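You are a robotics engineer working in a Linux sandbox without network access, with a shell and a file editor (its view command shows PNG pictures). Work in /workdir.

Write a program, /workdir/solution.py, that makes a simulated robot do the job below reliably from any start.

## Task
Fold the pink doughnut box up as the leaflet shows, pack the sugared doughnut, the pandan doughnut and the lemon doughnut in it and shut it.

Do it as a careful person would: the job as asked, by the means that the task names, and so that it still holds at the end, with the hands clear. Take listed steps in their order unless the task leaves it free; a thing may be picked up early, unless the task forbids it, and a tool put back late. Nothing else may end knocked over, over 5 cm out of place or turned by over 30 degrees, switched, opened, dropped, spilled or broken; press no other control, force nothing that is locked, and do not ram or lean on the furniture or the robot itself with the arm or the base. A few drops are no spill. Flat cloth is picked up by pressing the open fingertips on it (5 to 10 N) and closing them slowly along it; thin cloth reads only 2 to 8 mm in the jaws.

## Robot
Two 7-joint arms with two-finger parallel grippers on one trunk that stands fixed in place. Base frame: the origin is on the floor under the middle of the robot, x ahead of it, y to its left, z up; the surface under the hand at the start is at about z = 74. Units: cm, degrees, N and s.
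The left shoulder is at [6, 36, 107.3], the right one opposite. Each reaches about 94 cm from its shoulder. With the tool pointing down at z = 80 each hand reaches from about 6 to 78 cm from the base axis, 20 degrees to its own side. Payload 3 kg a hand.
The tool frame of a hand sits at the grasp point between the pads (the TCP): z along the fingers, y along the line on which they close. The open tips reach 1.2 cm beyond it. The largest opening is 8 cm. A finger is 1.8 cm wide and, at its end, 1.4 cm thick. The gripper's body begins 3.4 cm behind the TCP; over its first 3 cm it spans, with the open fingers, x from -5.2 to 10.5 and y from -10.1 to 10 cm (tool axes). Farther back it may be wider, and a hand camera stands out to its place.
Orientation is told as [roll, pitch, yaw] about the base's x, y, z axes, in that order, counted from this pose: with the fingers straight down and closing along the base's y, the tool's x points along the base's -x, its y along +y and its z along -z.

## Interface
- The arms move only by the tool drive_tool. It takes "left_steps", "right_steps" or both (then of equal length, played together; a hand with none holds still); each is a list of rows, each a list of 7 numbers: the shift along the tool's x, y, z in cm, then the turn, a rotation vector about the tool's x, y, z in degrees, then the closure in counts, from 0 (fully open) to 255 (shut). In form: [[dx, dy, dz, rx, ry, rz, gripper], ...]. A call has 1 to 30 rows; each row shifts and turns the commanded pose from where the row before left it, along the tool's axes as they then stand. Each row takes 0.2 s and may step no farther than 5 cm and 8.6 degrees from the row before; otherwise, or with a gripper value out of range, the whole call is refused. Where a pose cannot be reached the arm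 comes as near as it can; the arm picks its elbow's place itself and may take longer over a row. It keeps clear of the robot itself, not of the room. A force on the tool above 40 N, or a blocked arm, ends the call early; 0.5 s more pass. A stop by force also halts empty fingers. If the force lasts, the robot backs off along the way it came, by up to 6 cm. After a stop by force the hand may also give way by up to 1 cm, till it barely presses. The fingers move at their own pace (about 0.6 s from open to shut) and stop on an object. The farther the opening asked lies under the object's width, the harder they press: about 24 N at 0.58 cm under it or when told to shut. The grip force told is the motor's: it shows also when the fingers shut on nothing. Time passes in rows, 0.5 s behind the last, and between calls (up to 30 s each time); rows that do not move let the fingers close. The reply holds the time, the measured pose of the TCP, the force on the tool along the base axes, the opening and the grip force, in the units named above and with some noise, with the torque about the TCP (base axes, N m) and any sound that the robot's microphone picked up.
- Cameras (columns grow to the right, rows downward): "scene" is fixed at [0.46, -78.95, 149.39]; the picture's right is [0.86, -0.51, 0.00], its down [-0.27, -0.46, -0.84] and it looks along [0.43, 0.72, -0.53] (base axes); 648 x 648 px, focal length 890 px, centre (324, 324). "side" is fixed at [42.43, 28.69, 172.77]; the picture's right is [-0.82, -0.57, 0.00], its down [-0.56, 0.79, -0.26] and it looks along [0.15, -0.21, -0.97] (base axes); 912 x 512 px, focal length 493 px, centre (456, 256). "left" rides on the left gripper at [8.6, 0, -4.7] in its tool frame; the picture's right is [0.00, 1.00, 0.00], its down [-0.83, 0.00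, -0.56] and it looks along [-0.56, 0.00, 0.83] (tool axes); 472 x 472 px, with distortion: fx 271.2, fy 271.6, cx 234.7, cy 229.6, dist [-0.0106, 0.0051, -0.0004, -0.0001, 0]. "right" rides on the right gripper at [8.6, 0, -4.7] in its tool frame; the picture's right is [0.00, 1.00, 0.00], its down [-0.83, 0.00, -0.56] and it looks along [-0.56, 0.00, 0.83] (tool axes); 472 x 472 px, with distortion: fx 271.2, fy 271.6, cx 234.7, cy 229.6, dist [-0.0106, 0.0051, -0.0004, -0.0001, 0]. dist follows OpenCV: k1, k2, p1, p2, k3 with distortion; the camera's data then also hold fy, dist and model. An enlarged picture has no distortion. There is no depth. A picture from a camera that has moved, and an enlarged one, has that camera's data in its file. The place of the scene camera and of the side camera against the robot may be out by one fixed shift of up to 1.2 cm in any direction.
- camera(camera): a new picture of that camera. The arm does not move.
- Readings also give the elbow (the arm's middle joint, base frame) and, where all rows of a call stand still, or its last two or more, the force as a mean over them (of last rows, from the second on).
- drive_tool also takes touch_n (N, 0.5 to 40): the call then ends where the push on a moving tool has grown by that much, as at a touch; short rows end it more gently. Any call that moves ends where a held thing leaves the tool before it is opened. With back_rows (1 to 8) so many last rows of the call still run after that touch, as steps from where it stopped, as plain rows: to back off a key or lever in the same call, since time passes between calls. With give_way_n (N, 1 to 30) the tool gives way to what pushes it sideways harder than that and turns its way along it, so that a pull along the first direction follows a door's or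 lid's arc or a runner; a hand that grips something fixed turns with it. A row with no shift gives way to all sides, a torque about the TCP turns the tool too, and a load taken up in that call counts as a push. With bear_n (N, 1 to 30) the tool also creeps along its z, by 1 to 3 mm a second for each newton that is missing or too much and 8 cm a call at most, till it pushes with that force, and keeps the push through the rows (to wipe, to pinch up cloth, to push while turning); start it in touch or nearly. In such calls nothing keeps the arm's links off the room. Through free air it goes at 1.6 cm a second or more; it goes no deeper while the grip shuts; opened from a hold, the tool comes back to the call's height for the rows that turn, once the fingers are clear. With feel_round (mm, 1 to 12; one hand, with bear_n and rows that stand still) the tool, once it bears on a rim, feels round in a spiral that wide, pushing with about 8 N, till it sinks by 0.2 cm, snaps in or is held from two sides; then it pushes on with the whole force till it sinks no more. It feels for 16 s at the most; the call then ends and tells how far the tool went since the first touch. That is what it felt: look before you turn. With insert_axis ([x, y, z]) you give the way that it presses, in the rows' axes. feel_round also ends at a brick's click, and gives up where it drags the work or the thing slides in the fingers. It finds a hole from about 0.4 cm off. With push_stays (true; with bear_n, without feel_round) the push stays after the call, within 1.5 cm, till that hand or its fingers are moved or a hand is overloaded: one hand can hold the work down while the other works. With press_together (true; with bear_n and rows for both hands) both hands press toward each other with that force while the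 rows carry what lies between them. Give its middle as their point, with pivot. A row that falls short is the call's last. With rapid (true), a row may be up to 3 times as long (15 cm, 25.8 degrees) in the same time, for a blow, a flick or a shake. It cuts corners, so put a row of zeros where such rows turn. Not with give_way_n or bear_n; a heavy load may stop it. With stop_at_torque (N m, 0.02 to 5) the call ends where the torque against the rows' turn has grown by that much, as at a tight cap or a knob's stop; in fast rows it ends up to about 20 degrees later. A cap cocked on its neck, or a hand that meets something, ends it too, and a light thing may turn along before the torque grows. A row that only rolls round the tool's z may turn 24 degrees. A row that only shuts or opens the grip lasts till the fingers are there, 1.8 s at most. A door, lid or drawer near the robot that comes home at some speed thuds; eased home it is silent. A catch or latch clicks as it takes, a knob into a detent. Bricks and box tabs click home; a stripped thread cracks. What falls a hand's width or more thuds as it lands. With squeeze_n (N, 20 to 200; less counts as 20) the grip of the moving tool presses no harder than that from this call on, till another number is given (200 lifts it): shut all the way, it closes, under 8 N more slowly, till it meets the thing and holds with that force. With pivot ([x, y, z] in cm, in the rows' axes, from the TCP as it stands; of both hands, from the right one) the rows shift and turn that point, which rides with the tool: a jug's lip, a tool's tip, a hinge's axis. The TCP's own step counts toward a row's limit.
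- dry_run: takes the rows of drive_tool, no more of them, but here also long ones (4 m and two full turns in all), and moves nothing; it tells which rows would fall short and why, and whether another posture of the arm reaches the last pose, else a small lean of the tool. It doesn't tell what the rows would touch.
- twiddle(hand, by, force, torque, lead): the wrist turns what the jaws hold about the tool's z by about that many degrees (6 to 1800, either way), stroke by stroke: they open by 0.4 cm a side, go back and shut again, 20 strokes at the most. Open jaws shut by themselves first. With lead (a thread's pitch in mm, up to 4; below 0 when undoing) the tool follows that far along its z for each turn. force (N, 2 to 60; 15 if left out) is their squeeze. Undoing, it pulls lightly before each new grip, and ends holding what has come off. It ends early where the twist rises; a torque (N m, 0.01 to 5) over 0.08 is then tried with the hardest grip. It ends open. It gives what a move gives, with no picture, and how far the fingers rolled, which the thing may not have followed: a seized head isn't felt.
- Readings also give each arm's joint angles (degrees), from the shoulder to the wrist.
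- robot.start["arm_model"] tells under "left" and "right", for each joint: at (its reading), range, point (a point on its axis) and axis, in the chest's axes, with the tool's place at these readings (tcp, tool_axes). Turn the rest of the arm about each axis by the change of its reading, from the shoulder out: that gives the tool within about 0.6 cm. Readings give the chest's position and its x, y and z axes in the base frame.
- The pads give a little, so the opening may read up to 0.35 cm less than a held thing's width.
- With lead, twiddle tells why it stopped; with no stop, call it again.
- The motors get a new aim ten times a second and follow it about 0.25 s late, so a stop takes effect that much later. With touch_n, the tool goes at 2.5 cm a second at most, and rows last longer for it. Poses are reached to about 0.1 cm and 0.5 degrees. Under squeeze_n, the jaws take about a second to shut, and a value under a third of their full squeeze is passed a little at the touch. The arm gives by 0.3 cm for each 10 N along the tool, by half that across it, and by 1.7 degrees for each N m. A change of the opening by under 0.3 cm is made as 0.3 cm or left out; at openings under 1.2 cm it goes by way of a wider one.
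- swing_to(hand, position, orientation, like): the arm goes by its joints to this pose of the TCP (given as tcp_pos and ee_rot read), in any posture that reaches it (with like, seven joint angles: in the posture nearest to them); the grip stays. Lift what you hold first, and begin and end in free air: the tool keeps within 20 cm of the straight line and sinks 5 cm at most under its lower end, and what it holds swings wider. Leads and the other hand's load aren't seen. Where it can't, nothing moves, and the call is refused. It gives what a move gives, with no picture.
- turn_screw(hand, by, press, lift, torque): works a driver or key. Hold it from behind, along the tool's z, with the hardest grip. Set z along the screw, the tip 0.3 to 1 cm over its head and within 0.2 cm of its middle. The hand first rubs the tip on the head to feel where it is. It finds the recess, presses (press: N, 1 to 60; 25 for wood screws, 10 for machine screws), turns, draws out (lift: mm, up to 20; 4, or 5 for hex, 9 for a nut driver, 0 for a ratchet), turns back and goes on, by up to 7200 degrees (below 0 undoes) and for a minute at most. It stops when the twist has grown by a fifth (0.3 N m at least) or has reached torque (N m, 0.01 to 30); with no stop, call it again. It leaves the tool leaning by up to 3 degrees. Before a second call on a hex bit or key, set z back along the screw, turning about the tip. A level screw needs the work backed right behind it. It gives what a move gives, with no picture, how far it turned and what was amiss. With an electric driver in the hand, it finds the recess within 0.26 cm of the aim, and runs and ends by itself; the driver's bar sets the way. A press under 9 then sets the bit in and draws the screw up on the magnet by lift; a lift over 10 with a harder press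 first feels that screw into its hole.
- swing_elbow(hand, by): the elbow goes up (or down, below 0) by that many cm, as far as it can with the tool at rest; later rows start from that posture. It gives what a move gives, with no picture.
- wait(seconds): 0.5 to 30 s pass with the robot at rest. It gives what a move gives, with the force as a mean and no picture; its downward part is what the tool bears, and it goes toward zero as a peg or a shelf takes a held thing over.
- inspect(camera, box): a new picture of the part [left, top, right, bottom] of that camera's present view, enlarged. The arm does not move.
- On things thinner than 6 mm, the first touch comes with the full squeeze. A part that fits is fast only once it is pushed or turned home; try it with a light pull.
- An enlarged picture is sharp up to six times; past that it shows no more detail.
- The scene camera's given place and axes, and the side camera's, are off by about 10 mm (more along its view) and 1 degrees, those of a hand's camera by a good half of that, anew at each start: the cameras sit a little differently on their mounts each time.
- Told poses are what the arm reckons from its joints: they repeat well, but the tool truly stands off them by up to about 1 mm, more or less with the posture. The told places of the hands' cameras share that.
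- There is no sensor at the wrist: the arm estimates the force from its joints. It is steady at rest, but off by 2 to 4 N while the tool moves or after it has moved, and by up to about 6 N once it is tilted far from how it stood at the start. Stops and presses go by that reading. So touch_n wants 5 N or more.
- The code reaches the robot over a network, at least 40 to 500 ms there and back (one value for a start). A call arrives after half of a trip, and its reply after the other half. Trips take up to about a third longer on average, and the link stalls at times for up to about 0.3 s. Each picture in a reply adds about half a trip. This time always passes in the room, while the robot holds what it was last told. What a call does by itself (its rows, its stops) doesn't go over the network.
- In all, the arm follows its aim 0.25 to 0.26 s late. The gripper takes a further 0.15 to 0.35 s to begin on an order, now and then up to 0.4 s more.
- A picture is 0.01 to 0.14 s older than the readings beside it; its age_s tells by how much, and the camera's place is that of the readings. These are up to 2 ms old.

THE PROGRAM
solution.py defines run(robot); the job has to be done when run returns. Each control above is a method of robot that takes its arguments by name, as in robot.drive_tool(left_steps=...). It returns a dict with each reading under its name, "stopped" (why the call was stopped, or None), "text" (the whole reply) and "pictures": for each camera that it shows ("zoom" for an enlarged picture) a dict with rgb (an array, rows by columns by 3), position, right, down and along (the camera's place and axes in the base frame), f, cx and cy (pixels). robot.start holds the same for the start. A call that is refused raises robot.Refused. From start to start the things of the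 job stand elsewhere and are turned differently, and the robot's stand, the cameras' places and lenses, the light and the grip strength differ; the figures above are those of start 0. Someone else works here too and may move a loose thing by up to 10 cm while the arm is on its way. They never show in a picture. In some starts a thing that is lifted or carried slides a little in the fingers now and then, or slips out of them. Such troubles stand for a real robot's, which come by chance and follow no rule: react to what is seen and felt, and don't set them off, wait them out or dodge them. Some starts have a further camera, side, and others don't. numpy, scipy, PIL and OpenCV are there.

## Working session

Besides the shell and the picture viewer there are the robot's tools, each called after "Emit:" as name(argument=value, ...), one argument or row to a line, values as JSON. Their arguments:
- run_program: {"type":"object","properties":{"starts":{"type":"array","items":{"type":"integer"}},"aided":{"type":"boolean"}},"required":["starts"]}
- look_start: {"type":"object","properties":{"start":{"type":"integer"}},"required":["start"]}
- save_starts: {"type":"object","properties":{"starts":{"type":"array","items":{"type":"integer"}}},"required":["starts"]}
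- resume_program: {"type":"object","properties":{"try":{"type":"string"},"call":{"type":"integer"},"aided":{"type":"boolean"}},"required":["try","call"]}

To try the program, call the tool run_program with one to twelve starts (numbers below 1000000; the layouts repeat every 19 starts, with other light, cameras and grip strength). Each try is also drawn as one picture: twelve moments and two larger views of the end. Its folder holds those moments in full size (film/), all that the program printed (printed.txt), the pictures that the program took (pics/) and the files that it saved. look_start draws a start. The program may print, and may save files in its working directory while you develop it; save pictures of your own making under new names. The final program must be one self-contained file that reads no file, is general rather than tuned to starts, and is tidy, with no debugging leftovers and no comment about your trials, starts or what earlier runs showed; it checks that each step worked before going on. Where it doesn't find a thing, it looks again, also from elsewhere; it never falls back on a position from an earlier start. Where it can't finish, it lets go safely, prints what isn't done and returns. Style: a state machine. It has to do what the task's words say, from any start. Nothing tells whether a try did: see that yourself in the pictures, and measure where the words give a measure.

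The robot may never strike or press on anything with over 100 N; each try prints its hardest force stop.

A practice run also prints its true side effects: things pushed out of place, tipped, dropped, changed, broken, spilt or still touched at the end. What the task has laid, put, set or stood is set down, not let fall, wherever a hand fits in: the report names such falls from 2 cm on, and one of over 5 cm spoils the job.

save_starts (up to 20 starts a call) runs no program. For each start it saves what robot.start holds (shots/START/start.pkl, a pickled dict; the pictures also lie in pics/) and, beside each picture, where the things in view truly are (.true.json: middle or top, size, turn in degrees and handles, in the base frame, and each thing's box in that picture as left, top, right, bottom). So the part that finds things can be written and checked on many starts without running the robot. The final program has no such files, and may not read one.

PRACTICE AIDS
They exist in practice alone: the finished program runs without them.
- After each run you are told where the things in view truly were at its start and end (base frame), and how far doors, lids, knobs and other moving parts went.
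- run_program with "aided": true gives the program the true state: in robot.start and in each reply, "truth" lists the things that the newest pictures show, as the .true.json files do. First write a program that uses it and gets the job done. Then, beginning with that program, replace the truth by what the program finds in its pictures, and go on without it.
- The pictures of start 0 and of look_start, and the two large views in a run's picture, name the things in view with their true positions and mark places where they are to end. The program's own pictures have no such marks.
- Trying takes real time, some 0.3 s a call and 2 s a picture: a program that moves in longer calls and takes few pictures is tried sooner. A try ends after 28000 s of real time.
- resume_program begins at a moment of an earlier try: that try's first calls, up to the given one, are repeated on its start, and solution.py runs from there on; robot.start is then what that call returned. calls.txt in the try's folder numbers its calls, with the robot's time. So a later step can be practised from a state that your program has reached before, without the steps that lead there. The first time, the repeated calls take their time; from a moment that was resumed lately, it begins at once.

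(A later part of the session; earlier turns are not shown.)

Emit:
run_program(
  starts=[13],
  aided=true,
)

```text
start 13: the program ran to its end; ended at 305 s after 218 calls; force stops 11, the hardest at 45 N; side effects: none; picture: runs/030_start13/film.png
truly, at the start (base frame, cm): pink doughnut box middle [43.2, 23.1, 74.1], turned -99.0 degrees; sugared doughnut middle [35.0, -21.2, 76.3], turned -118.0 degrees; pink doughnut box inside top [43.6, 23.0, 74.3], turned -99.0 degrees; pandan doughnut middle [42.8, -25.2, 76.3], turned -118.0 degrees; lemon doughnut middle [50.6, -29.3, 76.3], turned -118.0 degrees; pink doughnut box left lid wing middle [62.6, 32.2, 74.1], turned to 0.0 degrees (shut 90.0, open 0.0); pink doughnut box lid middle [60.7, 20.2, 74.1], turned to -0.0 degrees (shut 90.0, open 0.0); pink doughnut box left back ear middle [54.0, 34.5, 74.1], turned to 0.0 degrees (shut 90.0, open 0.0); pink doughnut box back wall middle [52.0, 21.6, 74.1], turned to -0.0 degrees (shut 90.0, open 0.0); pink doughnut box tuck flap middle [68.9, 18.9, 74.1], turned to -0.0 degrees (shut 90.0, open 0.0); pink doughnut box left outer wall middle [45.5, 37.0, 74.1], turned to -0.0 degrees (shut 90.0, open 0.0); pink doughnut box left wall top middle [46.1, 40.5, 74.1], turned to 0.0 degrees (shut 90.0, open 0.0); pink doughnut box right lid wing middle [58.7, 8.3, 74.1], turned to 0.0 degrees (shut 90.0, open 0.0); pink doughnut box left inner wall middle [46.7, 44.0, 74.1], turned to 0.0 degrees (shut 90.0, open 0.0); pink doughnut box right back ear middle [49.8, 8.8, 74.1], turned to 0.0 degrees (shut 90.0, open 0.0); leaflet middle [87.6, 21.4, 87.3], turned -89.0 degrees
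truly, at the end (base frame, cm): pink doughnut box middle [40.7, 24.3, 74.2], turned -100.0 degrees; sugared doughnut middle [35.0, -21.2, 76.3], turned -118.0 degrees; pink doughnut box inside top [41.1, 24.2, 74.3], turned -100.0 degrees; pandan doughnut middle [42.8, -25.2, 76.3], turned -118.0 degrees; lemon doughnut middle [50.6, -29.3, 76.3], turned -118.0 degrees; pink doughnut box right inner wall middle [36.9, 3.4, 74.2], turned to 0.1 degrees (shut 90.0, open 0.0); pink doughnut box right wall top middle [37.6, 6.9, 74.2], turned to -0.1 degrees (shut 90.0, open 0.0); pink doughnut box right outer wall middle [38.2, 10.4, 74.2], turned to 0.0 degrees (shut 90.0, open 0.0); pink doughnut box right front ear middle [29.8, 13.0, 74.2], turned to 0.0 degrees (shut 90.0, open 0.0); pink doughnut box right back ear middle [47.0, 9.9, 74.2], turned to 0.2 degrees (shut 90.0, open 0.0); pink doughnut box right lid wing middle [55.9, 9.3, 74.2], turned to 0.2 degrees (shut 90.0, open 0.0); pink doughnut box front wall middle [31.9, 25.9, 74.2], turned to 0.1 degrees (shut 90.0, open 0.0); pink doughnut box back wall middle [49.5, 22.7, 74.1], turned to -0.0 degrees (shut 90.0, open 0.0); pink doughnut box lid middle [58.1, 21.2, 74.2], turned to 0.0 degrees (shut 90.0, open 0.0); serving board middle [42.8, -25.2, 74.6], turned -118.0 degrees; pink doughnut box tuck flap middle [66.3, 19.7, 74.2], turned to 0.1 degrees (shut 90.0, open 0.0)
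truly, parts that move: pink doughnut box left lid wing turns from 90 (shut) to 0 (open) degrees: 0 at the start, 0 to 0.2 on the way, 0.2 at the end; pink doughnut box lid turns from 90 (shut) to 0 (open) degrees: -0 at the start, -0 to -0 on the way, 0 at the end; pink doughnut box left back ear turns from 90 (shut) to 0 (open) degrees: 0 at the start, 0 to 0.3 on the way, 0.3 at the end; pink doughnut box back wall turns from 90 (shut) to 0 (open) degrees: -0 at the start, -0 to -0 on the way, -0 at the end; pink doughnut box tuck flap turns from 90 (shut) to 0 (open) degrees: -0 at the start, -0 to 0.1 on the way, 0.1 at the end; pink doughnut box left outer wall turns from 90 (shut) to 0 (open) degrees: -0 at the start, -0 to 0.1 on the way, -0 at the end; pink doughnut box left wall top turns from 90 (shut) to 0 (open) degrees: 0 at the start, 0 to 0 on the way, -0 at the end; pink doughnut box right lid wing turns from 90 (shut) to 0 (open) degrees: 0 at the start, 0 to 0.2 on the way, 0.2 at the end
```

```bash
cd /workdir; ./lg | grep -v '!'
```

```text
0 0 0 7/8,5m0.7 6/6,2m0.7 7/6,2m0.7 6/7,3m0.7 7/6,3m0.7 6/6,2m0.7
0 0 -0.12 10/11,5m0.8 10/8,3m0.5 10X9m0.8 12/9,4m0.5 11X4m0.2 11/11,4m0.5
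0 17.5 -0.2 10/10,5m1.1 9/10,4m0.8 10/10,4m1.2 9/10,1m0.9 10/11,5m1.2 10/9,5m0.9
0 8.9 -0.2 13/15,5m1.1 13/13,3m0.8 12/16,7m1.1 13/10,3m0.7 13/15,6m1.0 13/10,5m0.8
0 -8.5 -0.2 21X4m0.2 17/15,6m0.7 17X4m0.2 17/17,4m0.8 19X4m0.1 18/14,6m0.7
14 0 -0.2 15/17,7m1.1 15/13,5m0.7 15/16,7m1.1 15/12,4m0.8 14/18,8m1.0 15/12,4m0.8
-7 0 -0.2 17X4m0.1 16/12,5m0.6 16X4m0.2 14/14,5m0.5 16X4m0.1 15/14,4m0.6
7 3 -0.2 15X4m0.2 15/12,5m0.6 16X3m0.1 15/12,5m0.6 14X8m0.6 16/13,3m0.6
21 0 -0.2 15/16,6m0.9 15/11,4m0.6 13/16,7m0.8 15/12,5m0.6 14/16,7m0.8 14/12,4m0.6
```

```bash
cd /workdir; ls; ls src runs; cat src/core.py
```

```text
__pycache__
build.sh
lg
lib0.py
lib1.py
mont.py
ortho.py
pics
rect.py
runs
shots
solution.py
src
start0
runs:
002_start0
003_start0
004_start0
005_start0
006_start5
007_start5
008_start5
009_start5
010_start5
011_start5
012_start5
013_start5
014_start5
015_start14
016_start14
017_start5
018_start5
019_start5
020_start13
021_start13
022_start13
023_start5
024_start5
025_start5
026_start5
027_start5
028_start5
029_start13
030_start13

src:
core.py
dev.py
exp.py
steps.py
import numpy as np
import cv2
from collections import namedtuple
from scipy.optimize import least_squares
from scipy.spatial.transform import Rotation

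# ---------------------------------------------------------------- geometry
UP = np.array([0., 0., 1.])
DOWNWARD = np.diag([-1., 1., -1.])
SIDE = {'left': -1, 'right': 1}
OTHER = {'left': 'right', 'right': 'left'}
Pose = namedtuple('Pose', 'p R width', defaults=[None])


class Trouble(Exception):
    """A step did not work."""


def sin(a):
    return np.sin(np.radians(a))


def cos(a):
    return np.cos(np.radians(a))


def unit(v):
    v = np.asarray(v, float)
    return v / np.linalg.norm(v)


def about(axis, angle):
    return Rotation.from_rotvec(unit(axis) * np.radians(angle)).as_matrix()


def wrap(a):
    return (a + 180) % 360 - 180


class Frame:
    """A level frame that stands on the table."""

    def __init__(self, origin, yaw):
        self.o, self.yaw, self.R = np.array(origin, float), float(yaw), about(UP, yaw)

    def world(self, p):
        return self.o + np.asarray(p, float) @ self.R.T

    def local(self, p):
        return (np.asarray(p, float) - self.o) @ self.R

    def child(self, x, y, yaw=0):
        return Frame(self.world([x, y, 0]), self.yaw + yaw)

    def pose(self, p, camera, lean=0, toward=None, at=(0, 0, 0), width=None):
        """The tool pose that has its point `at` on p. Upright, the hand has its camera on the
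        bearing `camera`; from there it leans by `lean` to the bearing `toward`."""
        toward = camera if toward is None else toward
        R = self.R @ about([-sin(toward), cos(toward), 0], lean) @ about(UP, camera - 180) @ DOWNWARD
        return Pose(self.world(p) - R @ np.asarray(at, float), R, width)


# ---------------------------------------------------------------- motion
class Hands:
    """Drives both tools through poses in the base frame and keeps track of their aims."""

    def __init__(self, robot):
        self.robot, self.reply = robot, robot.start
        self.closure = {h: self.counts(self.width(h)) for h in SIDE}
        self.aim = {h: self.pose(h) for h in SIDE}

    @staticmethod
    def counts(width):
        return int(round(255 * (1 - np.clip(width, 0, 8) / 8)))

    def pose(self, hand):
        R = Rotation.from_euler('xyz', self.reply[hand + '_ee_rot'], degrees=True).as_matrix()
        return Pose(np.array(self.reply[hand + '_tcp_pos'], float), R @ DOWNWARD)

    def force(self, hand):
        return np.array(self.reply[hand + '_wrist_force'], float)

    def width(self, hand):
        return float(self.reply[hand + '_grip_width'])

    def plan(self, ways, step, turn):
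        """Cuts the ways into rows, in step with each other."""
        legs = max(len(w) for w in ways.values())
        ways = {h: [self.aim[h]] + list(w) + [w[-1]] * (legs - len(w)) for h, w in ways.items()}
        rows, closure = {h: [] for h in ways}, dict(self.closure)
        for i in range(legs):
            shift = {h: w[i + 1].p - w[i].p for h, w in ways.items()}
            spin = {h: Rotation.from_matrix(w[i].R.T @ w[i + 1].R).as_rotvec() for h, w in ways.items()}
            n = max(max(np.linalg.norm(shift[h]) / step, np.degrees(np.linalg.norm(spin[h])) / turn) for h in ways)
            n = max(1, int(np.ceil(n - 1e-6)))
            for h, w in ways.items():
                if w[i + 1].width is not None:
                    closure[h] = self.counts(w[i + 1].width)
                for k in range(n):
                    R = w[i].R @ Rotation.from_rotvec(spin[h] * k / n).as_matrix()
                    rows[h].append([*map(float, R.T @ shift[h] / n), *map(float, np.degrees(spin[h] / n)), closure[h]])
        return rows

    def move(self, ways, step=4.5, turn=8., may_stop=False, **options):
        """Follows the ways; returns False if the call was stopped (allowed with may_stop)."""
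        rows = self.plan(ways, step, turn)
        for i in range(0, len(next(iter(rows.values()))), 30):
            self.reply = self.robot.drive_tool(**{h + '_steps': r[i:i + 30] for h, r in rows.items()}, **options)
            for h, r in rows.items():
                self.closure[h] = r[i:i + 30][-1][6]
            short = 'short' in self.reply['text']
            if self.reply['stopped'] or short:
                self.aim = {h: self.pose(h) for h in SIDE}
                if may_stop and not short:
                    return False
                raise Trouble(self.reply['stopped'] or 'a pose is out of reach')
        for h, w in ways.items():
            self.aim[h] = Pose(w[-1].p, w[-1].R)
        return True

    def reaches(self, ways):
        """Tells whether the arms could follow the ways; nothing moves."""
        rows = self.plan(ways, 400, 180)
        return 'short' not in self.robot.dry_run(**{h + '_steps': r for h, r in rows.items()})['text']

    def go(self, hand, *poses, **options):
        return self.move({hand: poses}, **options)

    def shifted(self, hand, by, width=None):
        return Pose(self.aim[hand].p + np.asarray(by, float), self.aim[hand].R, width)

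    def wait(self, seconds):
        self.reply = self.robot.wait(seconds=seconds)
```

```bash
cd /workdir; cat src/dev.py; cat src/steps.py; cat src/exp.py; cat build.sh lg
```

```text
# ---------------------------------------------------------------- development only
np.set_printoptions(precision=2, suppress=True, linewidth=200)
LOG = open('log.txt', 'w')
def log(*a): print(*a, file=LOG, flush=True)
SH = {'pink doughnut box ': '', 'right ': 'R', 'left ': 'L', 'lid wing': 'wing', 'wall top': 'top', ' wall': '', ' ear': 'E', ' flap': ''}
def short(n):
    for a, b in SH.items(): n = n.replace(a, b)
    return n
KNOWN = {}
class Spy:
    def __init__(s, r):
        s.r = r; s.start = r.start; s.Refused = r.Refused; s.n = 0; s.note(r.start)
    def note(s, rep):
        for t in rep.get('truth', []): KNOWN[t['name']] = dict(t, call=s.n)
    def __getattr__(s, k):
        f = getattr(s.r, k)
        def g(*a, **kw):
            rep = f(*a, **kw); s.n += 1; s.note(rep)
            odd = [l for l in rep['text'].split('\n') if k != 'dry_run' and ('short' in l or 'sound' in l or 'heard' in l or 'microphone' in l or l.startswith('stopped'))]
            if odd: log('   !', s.n, ' '.join(odd)[:260])
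            return rep
        return g
def true_box(z=74.):
    t = KNOWN['pink doughnut box']
    return Frame([t['centre'][0], t['centre'][1], z], t['yaw'])
def state(H, F, tag, hands=('left', 'right')):
    f = lambda v, k: ','.join(f'{x:.{k}f}' for x in v)
    a = ' '.join(f"{short(n)}={x['now']:.0f}" for n, x in sorted(KNOWN.items()) if 'now' in x and abs(x['now']) >= 0.5 and x['call'] == H.robot.n)
    b = KNOWN.get('pink doughnut box')
    bs = f"box({f(F.local(b['centre']), 1)})y{wrap(b['yaw'] - F.yaw):.0f}t{b['tilt']}{'' if b['call'] == H.robot.n else '?'}" if b else ''
    hs = ' '.join(f"{h[0].upper()}({f(F.local(H.pose(h).p), 1)})e({f((H.pose(h).p - H.aim[h].p) @ F.R, 1)})F({f(H.force(h) @ F.R, 0)})" for h in hands)
    log(f"{H.robot.n} {tag} t{H.reply['clock']:.0f} {hs} {bs} {a}")

# ---------------------------------------------------------------- folding
TIP = 1.25
HALF = 0.125
PARK = {'left': Pose(np.array([48., 45, 104]), DOWNWARD), 'right': Pose(np.array([48., -20, 104]), DOWNWARD)}


def ramp(a, *knots):
    return float(np.interp(a, knots[0::2], knots[1::2]))


def raised(pose, by):
    return Pose(pose.p + UP * by, pose.R, pose.width)


def turned(pose, axis, angle, centre):
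    Q = about(axis, angle)
    return Pose(centre + Q @ (pose.p - centre), Q @ pose.R, pose.width)


def underside(r, a, y=0.):
    """The point at radius r on the outer face of a panel that stands at angle a, in its hinge's frame."""
    return [r * cos(a) + HALF * sin(a), y, HALF + r * sin(a) - HALF * cos(a)]


def pusher(hinge, reach, a, lean, overlap):
    """Shut fingers behind a panel of that reach: its edge lies on their flank, later their tip on its face."""
    if a < 90 - lean:
        return hinge.pose(underside(reach, a), 0, lean, at=(-0.88, 0, TIP - overlap), width=0)
    return hinge.pose(underside(reach - overlap, a), 0, lean, at=(-0.88, 0, TIP), width=0)


class Lift:
    """Walks the shut fingertips down the cut edge of a flat panel, corner by corner, till it lies on their flank."""
    HALF, STEP = 1.38, 0.55
    YAW, ROLL = np.degrees(np.arcsin([0.2 / HALF, STEP / 2 / HALF]))

    def __init__(self, hinge, reach, push):
        self.hinge, self.reach, self.push = hinge, reach, push

    def corner(self, k, x, z, yaw, roll, lean=0, up=0):
        return self.hinge.pose([x, k * self.HALF, z], yaw, np.hypot(roll, lean), np.degrees(np.arctan2(-roll, lean)),
                               at=(-0.88, -k * self.HALF, TIP - up), width=0)

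    def ready(self):
        return self.corner(1, self.reach + 1, 2.5, self.YAW, 0)

    def walk(self, H, hand, note):
        far, near = self.reach + .6, self.reach - self.push
        H.go(hand, self.corner(1, far, .4, self.YAW, 0), step=.4)
        H.go(hand, self.corner(1, far, -.03, self.YAW, 0), self.corner(1, near, -.03, self.YAW, 0), step=0.15); note('push')
        H.go(hand, self.corner(1, near, self.STEP + .2, self.YAW, self.ROLL), step=0.2); note('corner')
        H.go(hand, self.corner(1, near, self.STEP + .2, 0, self.ROLL), self.corner(-1, near, .2, -self.YAW, self.ROLL), turn=3); note('walk')

    def at(self, height, push=None, overlap=STEP, most=42):
        x = np.sqrt(self.reach ** 2 - height ** 2) - (self.push if push is None else push)
        k = ramp(height, .9, 1, 1.8, 0)
        lean = min(most, ramp(height, .8, 0, 2.6, 27, 5.2, 42))
        return self.corner(-1, x, height + .2, -self.YAW * k, self.ROLL * k, lean, overlap)


def grip_pose(hand, box, x=0., z=3.9, width=0, lean=0):
    return box.pose([x, -5.7, z], 180 if hand == 'left' else 0, lean, width=width)


def pinch_front(H, hand, box, note, x=0., press=0., lean=0):
    g = lambda z, w: grip_pose(hand, box, x, z, w, lean)
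    H.go(hand, g(26, 4), g(9, 4))
    H.go(hand, g(3.9 + press, 4), g(3.9 + press, 0), step=1.5)
    if press:
        H.go(hand, g(3.9 + press, 0), g(3.9, 0), step=.2)
    note('pinch')


def drag(H, hand, goals, note, x=0.):
    H.go(hand, *[grip_pose(hand, F, x) for F in goals], step=1.5, turn=5); note('dragged')


def let_go(H, hand, park=True):
    H.go(hand, H.shifted(hand, [0, 0, 0], 3)); H.go(hand, H.shifted(hand, [0, 0, 6]), H.shifted(hand, [0, 0, 22]), *[PARK[hand]] * park)


def raise_back(H, box, note):
    back = box.child(0, 5.65, 90)
    R = 23.35
    lift = Lift(back, R, .65)
    inside = lambda z: box.pose([0, 0.8, z], -90, 8, width=8)
    H.go('right', H.shifted('right', [0, 0, 0], 3))
    H.move({'right': [H.shifted('right', [0, 0, 7]), inside(11), inside(2.4)], 'left': [raised(lift.ready(), 20), raised(lift.ready(), 8), lift.ready()]})
    H.go('right', inside(1.2), step=.3); note('hold')
    lift.walk(H, 'left', note)
    for A in ((.8, 1, 1.3, 1.6, 2), (2.4, 2.8, 3.4, 4), (5, 6, 7, 8.5, 10)):
        H.go('left', *[lift.at(h, most=27) for h in A]); note(f'h{A[-1]}')
    way = lambda a: pusher(back.child(0, ramp(a, 75, 0, 100, 5.5)), R - ramp(a, 40, .65, 60, 0), a, ramp(a, 70, 27, 120, 15), ramp(a, 35, .55, 70, 3))
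    for A in ((30, 35, 40), (45, 50, 55, 60), (65, 70, 75)):
        H.go('left', *map(way, A), step=1.5); note(f'to{A[-1]}')
    H.wait(10)
    way = lambda a: pusher(back.child(0, ramp(a, 70, 0, 100, 5.5)), R, a, ramp(a, 70, 27, 120, 15), 3)
    H.go('left', *map(way, (70, 60, 50)), step=1.5); note('eased')
    hold = lambda z: box.pose([21, 0, z], 0, 10, width=8)
    H.go('right', inside(3), box.pose([0, -1, 11], -90, 8), raised(hold(2.4), 11), hold(2.6)); H.go('right', hold(1.2), step=.3); note('hold')
    for A in ((55, 60, 65, 70, 75), (80, 85, 90, 95, 100, 105, 110), (115, 120, 125, 130, 135, 140), (144, 148), (152,)):
        H.go('left', *map(way, A), step=1.5); note(f'to{A[-1]}')
    for _ in range(3): H.wait(30)
    note('held')
    H.go('left', *map(way, range(140, 64, -5)), step=2); note('rest')
    H.go('left', raised(way(65), 8), raised(way(65), 14))
    H.go('right', hold(12), hold(28), PARK['right']); H.go('left', raised(PARK['left'], 4)); note('end')
def run(robot):
    H = Hands(Spy(robot)); box = true_box()
    H.move({h: [PARK[h]] for h in SIDE})
    first = True
    for lean, w, X, Y, z in ((20, 0, 0, 0, 0), (20, 0, 0, 0, -.12), (20, 0, 0, 17.5, -.2), (20, 0, 0, 8.9, -.2), (20, 0, 0, -8.5, -.2), (20, 0, 14, 0, -.2), (20, 0, -7, 0, -.2), (20, 0, 7, 3, -.2), (20, 0, 21, 0, -.2)):
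        out = []
        for rep in range(6):
            box = true_box(); k = (-1) ** rep
            P = lambda x, y, z: box.pose([X + x, Y + y, z], 180, lean, at=(.88, 0, TIP), width=w)
            if first: H.go('left', P(0, 0, 15))
            first = False
            H.go('left', P(0, 0, 1.5), P(0, 0, .7))
            try:
                H.go('left', P(0, 0, .4), P(0, 0, z), step=.25); f = H.force('left')[2]
            except Trouble: out.append('P'); continue
            ok = H.go('left', P(0, k * 1.3, z), step=.15, may_stop=True)
            out.append(f"{f:.0f}" + (f"/{H.force('left')[2]:.0f},{abs((H.force('left') @ box.R)[1]):.0f}" if ok else 'X' + H.reply['stopped'].split()[3]) + f"m{abs(box.local(true_box().o)[1]):.1f}")
            H.go('left', H.shifted('left', [0, 0, 1.5]))
        log(X, Y, z, ' '.join(out))
#!/bin/bash
cd /workdir/src && cat "$@" > ../solution.py && python3 -m py_compile ../solution.py
#!/bin/bash
cut -c1-${1:-200} $(ls -d /workdir/runs/* | tail -1)/log.txt
```

```bash
cd /workdir; sed -n '/^# -* folding/,$p' runs/023_start5/solution.py; cat runs/023_start5/log.txt | cut -c1-200; cat runs/024_start5/log.txt | cut -c1-200
```

```text
# ---------------------------------------------------------------- folding
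TIP = 1.25
HALF = 0.125
PARK = {'left': Pose(np.array([48., 45, 104]), DOWNWARD), 'right': Pose(np.array([48., -20, 104]), DOWNWARD)}


def ramp(a, *knots):
    return float(np.interp(a, knots[0::2], knots[1::2]))


def underside(r, a, y=0.):
    """The point at radius r on the outer face of a panel that stands at angle a, in its hinge's frame."""
    return [r * cos(a) + HALF * sin(a), y, HALF + r * sin(a) - HALF * cos(a)]


def pusher(hinge, reach, a, lean, overlap):
    """Shut fingers behind a panel of that reach: its edge lies on their flank, later their tip on its face."""
    if a < 90 - lean:
        return hinge.pose(underside(reach, a), 0, lean, at=(-0.88, 0, TIP - overlap), width=0)
    return hinge.pose(underside(reach - overlap, a), 0, lean, at=(-0.88, 0, TIP), width=0)


def raise_front(H, box, note):
    front = box.child(3.0, -5.65, -90)
    hold = lambda x, y, z: box.pose([x, y, z], 135, 25, width=8)
    half, R, push, h = 1.38, 6.5, 0.8, 0.55
    yaw, roll = np.degrees(np.arcsin([0.2 / half, h / 2 / half]))

    def corner(k, x, z, yaw, roll, lean=0, up=0):
        return front.pose([x, k * half, z], yaw, np.hypot(roll, lean), np.degrees(np.arctan2(-roll, lean)), at=(-0.88, -k * half, TIP - up), width=0)

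    H.move({'left': [hold(-2.5, 0, 20), hold(-2.5, 0, 2.6)], 'right': [front.pose([9, 0, 20], 0, width=0), corner(1, R + 1, 2.5, yaw, 0)]})
    H.move({'left': [hold(-2.5, 0, 1.25)], 'right': [corner(1, R + .6, .4, yaw, 0)]}, step=.3); note('hold')
    H.go('right', corner(1, R + .6, -.03, yaw, 0), corner(1, R - push, -.03, yaw, 0), step=0.15); note('push')
    H.go('right', corner(1, R - push, h + .2, yaw, roll), step=0.2); note('corner')
    H.go('right', corner(1, R - push, h + .2, 0, roll), corner(-1, R - push, .2, -yaw, roll), turn=3); note('walk')

    def arc(a):
        x, _, z = underside(R, a)
        k = ramp(a, 8, 1, 16, 0)
        return corner(-1, x - ramp(a, 5, push, 25, push, 45, .4), z + .2, -yaw * k, roll * k, ramp(a, 7, 0, 24, 27), ramp(a, 25, .55, 60, 1.3))
    for A in ((7, 9, 11), (13, 15, 17, 19), (22, 25, 28, 31), (35, 40, 45, 50, 55, 60)):
        H.go('right', *map(arc, A)); note(f'arc{A[-1]}')
    H.go('right', *[pusher(front, R, a, 27, 1.0) for a in (50, 40, 30, 20)], step=1); note('rest')
    H.go('left', hold(-2.5, 0, 3), hold(-4, 9.5, 3), hold(-4, 9.5, 2.2)); H.go('left', hold(-4, 9.5, 1.2), step=0.3); note('rehold')
    return hold


def crease_front(H, box, note, top, seconds=0):
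    front = box.child(3.0, -5.65, -90)
    way = lambda a: pusher(front, 6.5, a, ramp(a, 70, 27, 120, 15), 1.3)
    H.go('right', *map(way, np.arange(45, top + 1, 5)), step=1); note(f'to{top}')
    if seconds: H.wait(seconds)
    H.go('right', *map(way, np.arange(top - 5, 39, -10)), step=1.5); note('back')


def drag(H, hand, box, goals, note, grip=(0, 4.4)):
    bearing = 180 if hand == 'left' else 0
    g = lambda F, z, w: F.pose([grip[0], -5.7, z], bearing, width=w)
    H.go(hand, g(box, 24, 5), g(box, 9, 5)); H.go(hand, g(box, grip[1], 5), g(box, grip[1], 0), step=1.5); note('pinch')
    H.go(hand, *[g(F, grip[1], 0) for F in goals], step=1.5); note('dragged')
def run(robot):
    H = Hands(Spy(robot)); box = true_box()
    note = lambda tag: state(H, box, tag)
    H.move({h: [PARK[h]] for h in SIDE})
    hold = raise_front(H, box, note)
    box = true_box()
    for top, t in ((135, 0), (135, 0), (135, 0), (135, 30), (155, 0), (155, 0), (155, 30), (165, 0)):
        crease_front(H, box, note, top, t)
    H.move({'right': [H.shifted('right', [0, 0, 20]), PARK['right']], 'left': [hold(-4, 9.5, 22), PARK['left']]}); note('end')
3 hold t10 L(-2.4,-0.0,1.8)e(0.1,-0.0,0.5)F(-1,-5,16) R(3.2,-14.0,1.6)e(0.1,-0.1,-0.1)F(1,1,1) box(0.0,0.0,0.1)y0t0 
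4 push t13 L(-2.5,0.2,1.8)e(0.0,0.2,0.5)F(-1,-1,14) R(3.3,-12.8,1.3)e(0.1,-0.4,0.0)F(2,-8,5) box(0.0,0.2,0.1)y1t0 
5 corner t14 L(-2.5,0.2,1.8)e(0.0,0.2,0.5)F(-1,0,14) R(3.1,-12.7,1.6)e(0.2,-0.3,-0.2)F(0,-4,-1) box(0.0,0.3,0.1)y1t0 front=4
6 walk t17 L(-2.5,0.2,1.8)e(0.0,0.2,0.5)F(-1,1,13) R(2.8,-12.7,1.6)e(0.2,-0.3,-0.1)F(5,-6,-1) box(0.0,0.3,0.1)y1t0 front=4
7 arc11 t18 L(-2.5,0.2,1.8)e(0.0,0.2,0.5)F(-1,1,12) R(3.0,-12.6,2.0)e(0.1,-0.2,-0.2)F(0,-4,-2) box(0.0,0.4,0.1)y1t0 front=10
8 arc19 t20 L(-2.5,0.3,1.8)e(0.0,0.3,0.5)F(-1,3,12) R(3.2,-12.4,2.4)e(0.2,-0.3,-0.3)F(3,-5,-6) box(0.0,0.5,0.1)y2t0 front=16
9 arc31 t22 L(-2.5,0.4,1.8)e(0.0,0.4,0.5)F(-2,4,12) R(3.2,-12.0,3.5)e(0.2,-0.3,-0.2)F(-0,-7,-5) box(0.0,0.6,0.1)y2t0 front=27
10 arc60 t24 L(-2.5,0.4,1.8)e(0.0,0.4,0.5)F(-2,4,12) R(3.1,-9.7,5.5)e(0.1,-0.3,0.0)F(-2,-5,-0) box(0.0,0.6,0.1)y2t0 front=56
11 rest t26 L(-2.5,0.3,1.8)e(0.0,0.3,0.5)F(-1,4,12) R(3.1,-12.7,2.1)e(0.1,-0.0,0.0)F(1,2,-1) box(0.0,0.6,0.1)y2t0 front=26
13 rehold t30 L(-4.0,9.6,1.8)e(0.0,0.1,0.6)F(0,-7,15) R(3.1,-12.8,2.1)e(0.1,-0.1,0.0)F(1,1,-1) box(-0.1,0.5,0.2)y2t0 front=26
14 to135 t35 L(-3.6,9.4,1.8)e(0.0,0.3,0.5)F(0,1,12) R(3.0,-3.4,4.9)e(0.0,-0.2,0.1)F(-1,-4,1) box(0.1,0.3,0.6)y0t4 back=4 front=134 LfrontE=-1 Louter=0 RfrontE=-0
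15 back t38 L(-3.6,9.4,1.8)e(0.0,0.3,0.5)F(0,0,13) R(3.1,-11.6,3.8)e(0.1,-0.1,0.0)F(0,-0,-2) box(0.1,0.2,0.2)y0t0 front=68 LfrontE=-1 RfrontE=-0
16 to135 t43 L(-3.6,9.4,1.8)e(0.0,0.3,0.5)F(0,1,13) R(3.1,-3.4,4.8)e(0.1,-0.2,-0.0)F(-0,-3,1) box(0.1,0.2,0.3)y0t1 back=1 front=132 LfrontE=-1 RfrontE=-0
17 back t46 L(-3.6,9.4,1.8)e(0.0,0.3,0.5)F(1,1,13) R(3.1,-11.5,3.7)e(0.1,-0.0,-0.0)F(-1,1,0) box(0.1,0.2,0.2)y0t0 front=72 LfrontE=-1 RfrontE=-0
18 to135 t50 L(-3.6,9.4,1.8)e(0.0,0.3,0.5)F(0,0,13) R(3.1,-3.3,5.0)e(0.1,-0.1,0.1)F(-0,-3,2) box(0.1,0.2,0.1)y0t0 front=132 LfrontE=-1 RfrontE=-0
19 back t53 L(-3.6,9.4,1.8)e(0.0,0.3,0.5)F(1,1,13) R(3.1,-11.6,3.7)e(0.1,-0.1,-0.1)F(-0,1,0) box(0.1,0.2,0.2)y0t0 front=73 LfrontE=-1 RfrontE=-0
20 to135 t58 L(-3.6,9.4,1.8)e(0.0,0.3,0.5)F(0,0,13) R(3.1,-3.4,4.9)e(0.1,-0.2,-0.0)F(0,-6,2) box(0.1,0.2,0.2)y0t1 back=1 front=132 LfrontE=-1 RfrontE=-0
22 back t92 L(-3.6,9.4,1.8)e(0.0,0.3,0.5)F(0,0,13) R(3.1,-11.6,3.7)e(0.1,-0.1,-0.1)F(0,-2,1) box(0.1,0.2,0.2)y0t0 front=77 LfrontE=-1 RfrontE=-0
23 to155 t97 L(-3.7,9.5,1.8)e(-0.1,0.4,0.6)F(-3,4,13) R(2.9,-2.6,4.2)e(-0.1,-0.4,0.8)F(4,-10,15) box(0.0,0.5,0.1)y1t0 front=142 LfrontE=-8 RbackE=0 RfrontE=-8
24 back t100 L(-3.7,9.5,1.8)e(-0.1,0.3,0.6)F(-2,2,12) R(3.1,-11.6,3.7)e(0.1,-0.1,-0.0)F(2,-0,-1) box(0.1,0.5,0.2)y1t0 front=81 LfrontE=-5 RbackE=0 RfrontE=-5
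25 to155 t106 L(-3.7,9.5,1.8)e(-0.1,0.3,0.6)F(-2,2,12) R(3.0,-2.5,4.0)e(0.0,-0.3,0.6)F(6,-10,11) box(0.1,0.5,0.1)y1t0 front=145 LfrontE=-20 RbackE=0 RfrontE=-20
26 back t109 L(-3.7,9.4,1.8)e(-0.1,0.3,0.6)F(-1,1,13) R(3.1,-11.6,3.7)e(0.1,-0.2,-0.1)F(-1,-0,-1) box(0.1,0.5,0.2)y1t0 front=83 LfrontE=-8 RbackE=0 RfrontE=-8
27 to155 t115 L(-3.7,9.4,1.8)e(-0.1,0.3,0.6)F(-2,2,12) R(3.1,-2.5,4.0)e(0.1,-0.3,0.6)F(3,-7,12) box(0.1,0.5,0.1)y1t0 front=145 LfrontE=-22 RbackE=0 RfrontE=-22
29 back t149 L(-3.7,9.4,1.8)e(-0.1,0.3,0.6)F(-1,1,13) R(3.1,-11.6,3.7)e(0.1,-0.1,-0.0)F(-1,1,-1) box(0.1,0.5,0.2)y1t0 front=88 LfrontE=-13 RbackE=0 RfrontE=-13
30 to165 t155 L(-3.7,9.4,1.8)e(-0.1,0.3,0.5)F(-2,2,12) R(3.0,-2.2,3.5)e(0.0,-0.4,0.9)F(9,-10,20) box(0.1,0.5,0.1)y1t0 front=151 LfrontE=-41 RbackE=0 RfrontE=-41
31 back t158 L(-3.7,9.4,1.8)e(-0.1,0.3,0.5)F(-2,1,13) R(3.1,-11.6,3.7)e(0.1,-0.2,-0.0)F(-3,-0,-0) box(0.1,0.5,0.2)y1t0 front=90 LfrontE=-30 RbackE=0 RfrontE=-30
32 end t164 L(-18.8,5.1,30.0)e(0.0,0.0,0.0)F(-1,-1,-0) R(46.3,2.6,29.9)e(0.2,-0.2,-0.1)F(-1,1,1) box(0.1,0.4,0.2)y1t0 front=90 LfrontE=-30
2 pinch t171 L(-0.1,-5.7,4.3)e(-0.1,0.0,-0.1)F(-2,-2,1) R(46.1,1.5,29.9)e(-0.1,0.1,0.0)F(-1,1,1) box(-0.1,0.0,0.2)y0t0 front=90 LfrontE=-30 RbackE=0 RfrontE=-30
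4 dragged t179 L(0.1,-5.6,4.3)e(0.1,0.1,-0.1)F(-2,3,0) R(7.2,-37.6,30.0)e(0.0,0.1,0.0)F(1,1,2) box(0.2,0.2,0.2)y1t0 front=90 LfrontE=-30 RbackE=0 RfrontE=-30
8 pinch t193 L(1.3,27.2,30.0)e(-0.1,0.0,-0.0)F(-1,2,1) R(0.0,-5.7,4.3)e(0.0,-0.0,-0.1)F(-1,0,-0) box(0.1,-0.1,0.2)y0t0 front=90 LfrontE=-30 RbackE=0 RfrontE=-30
10 tilted t200 L(-0.1,32.7,6.3)e(-0.1,0.1,0.0)F(-2,2,-1) R(0.1,-7.4,4.2)e(0.1,-0.0,0.1)F(-3,-2,8) box(0.1,-0.3,0.3)y0t0 front=68 LfrontE=-23 RfrontE=-21
11 under t202 L(-0.0,27.9,5.0)e(-0.0,0.1,0.0)F(-2,2,-0) R(0.1,-7.4,4.1)e(0.1,-0.0,0.1)F(-3,-2,8) box(0.1,-0.3,0.3)y0t0 front=67 LfrontE=-22 RfrontE=-20
12 down t205 L(-0.0,28.0,5.0)e(-0.0,0.1,0.0)F(-1,1,-1) R(0.1,-5.8,4.3)e(0.1,-0.1,-0.1)F(2,0,0) box(0.1,-0.2,0.2)y0t0 front=90 LfrontE=-22 RfrontE=-22
15 hold t213 L(-0.1,28.0,5.0)e(-0.1,0.1,0.1)F(-1,1,-1) R(0.1,0.8,1.7)e(0.1,0.0,0.5)F(-2,-4,12) box(0.1,-0.1,0.1)y0t0 front=90 LfrontE=-22 RfrontE=-22
16 to40 t216 L(-0.1,23.5,13.5)e(-0.1,0.0,-0.0)F(-1,2,-2) R(0.1,0.8,1.7)e(0.1,0.0,0.5)F(-2,-4,12) box(0.1,-0.1,0.1)y0t0 front=90 LfrontE=-22 RfrontE=-22
17 to60 t218 L(-0.1,17.7,18.7)e(-0.1,0.1,-0.0)F(-1,1,-1) R(0.1,0.8,1.7)e(0.1,0.0,0.5)F(-2,-5,13) box(0.1,-0.1,0.1)y0t0 front=90 LfrontE=-22 RfrontE=-22
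18 to75 t220 L(-0.0,12.6,20.9)e(-0.0,0.1,-0.1)F(0,1,-1) R(0.1,0.8,1.7)e(0.1,0.0,0.5)F(-2,-4,12) box(0.1,-0.1,0.1)y0t0 front=90 LfrontE=-22 RfrontE=-22
20 rest t234 L(-0.1,26.7,8.4)e(-0.1,0.1,0.1)F(-2,1,-1) R(0.1,0.9,1.7)e(0.1,0.1,0.5)F(-2,-4,13) box(0.1,-0.1,0.1)y0t0 front=90 LfrontE=-22 RfrontE=-22
22 end t244 L(1.4,27.2,30.0)e(-0.1,0.0,-0.0)F(-1,1,1) R(7.1,-37.5,30.0)e(0.0,0.2,0.0)F(-2,0,-1) box(0.1,-0.1,0.2)y0t0 front=90 RfrontE=-22
```

View /workdir/start0/pics/000_scene.png

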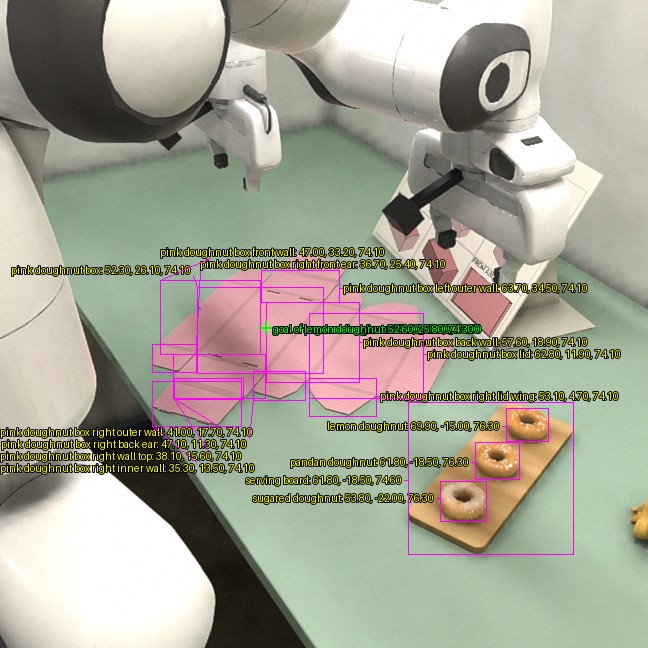

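```bash
cd /workdir; ls runs/030_start13 runs/028_start5; grep -h -i -o "force[^.]*N" runs/028_start5/log.txt runs/030_start13/log.txt runs/029_start13/log.txt | sort | uniq -c | sort -rn | head -20; cat runs/028_start5/log.txt | cut -c1-220; sed -n '/^def run/,$p' runs/028_start5/solution.py
```

```text
runs/028_start5:
calls.txt
film
film.png
log.txt
printed.txt
solution.py

runs/030_start13:
calls.txt
film
film.png
log.txt
pics
printed.txt
solution.py
     55 force on the tool passed its limit at 40 N (the readings are from after the stop); the commanded pose is now the measured on
      4 force on the tool passed its limit at 44 N (the readings are from after the stop); the commanded pose is now the measured on
      4 force on the tool passed its limit at 41 N (the readings are from after the stop); the commanded pose is now the measured on
      3 force on the tool passed its limit at 45 N (the readings are from after the stop); the commanded pose is now the measured on
      2 force on the tool passed its limit at 42 N (the readings are from after the stop); the commanded pose is now the measured on
      1 force on the tool passed its limit at 66 N (the readings are from after the stop); the commanded pose is now the measured on
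      1 force on the tool passed its limit at 43 N (the readings are from after the stop); the commanded pose is now the measured on
2 pinch t193 L(1.4,27.2,30.0)e(-0.0,-0.0,-0.0)F(-1,1,1) R(0.1,-5.7,3.8)e(0.1,-0.0,-0.1)F(-1,0,-0) box(0.1,-0.1,0.2)y0t0 front=90 LfrontE=-30 RbackE=0 RfrontE=-30
3 dragged t196 L(-12.8,22.6,30.0)e(0.0,-0.0,-0.0)F(-1,-0,1) R(0.1,-5.6,3.8)e(0.1,0.1,-0.1)F(-0,0,0) box(0.0,0.0,0.2)y0t0 front=90 LfrontE=-30 RfrontE=-30
6 hold t206 L(-0.0,31.1,3.9)e(0.1,-0.0,0.1)F(-3,-0,-1) R(0.1,0.9,1.7)e(0.1,0.1,0.5)F(-1,-3,12) box(0.1,0.1,0.1)y0t0 front=90 LfrontE=-30 RfrontE=-30
8 push t212 L(-0.1,29.9,1.3)e(0.1,0.4,0.1)F(-2,10,1) R(0.1,0.9,1.7)e(0.1,0.1,0.5)F(-0,-5,13) box(0.1,-0.1,0.1)y0t0 front=90 LfrontE=-30 RbackE=0 RfrontE=-30
9 corner t213 L(0.1,29.7,1.8)e(-0.0,0.2,0.1)F(-3,8,1) R(0.1,0.8,1.7)e(0.1,0.0,0.5)F(-1,-5,12) box(0.1,-0.3,0.1)y0t0 back=1 front=89 LfrontE=-30 lid=1 RbackE=0 RfrontE=-30
   ! 10 stopped in row 5 (right hand): the force on the tool passed its limit at 40 N (the readings are from after the stop); the commanded pose is now the measured one
def run(robot):
    H = Hands(Spy(robot)); box = true_box()
    note = lambda tag: state(H, box, tag)
    pinch_front(H, 'right', box, note)
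    path = [Frame([41, 20, 74], y) for y in np.linspace(box.yaw, -45, 6)]; box = path[-1]
    drag(H, 'right', path, note)
    raise_back(H, box, note)
```

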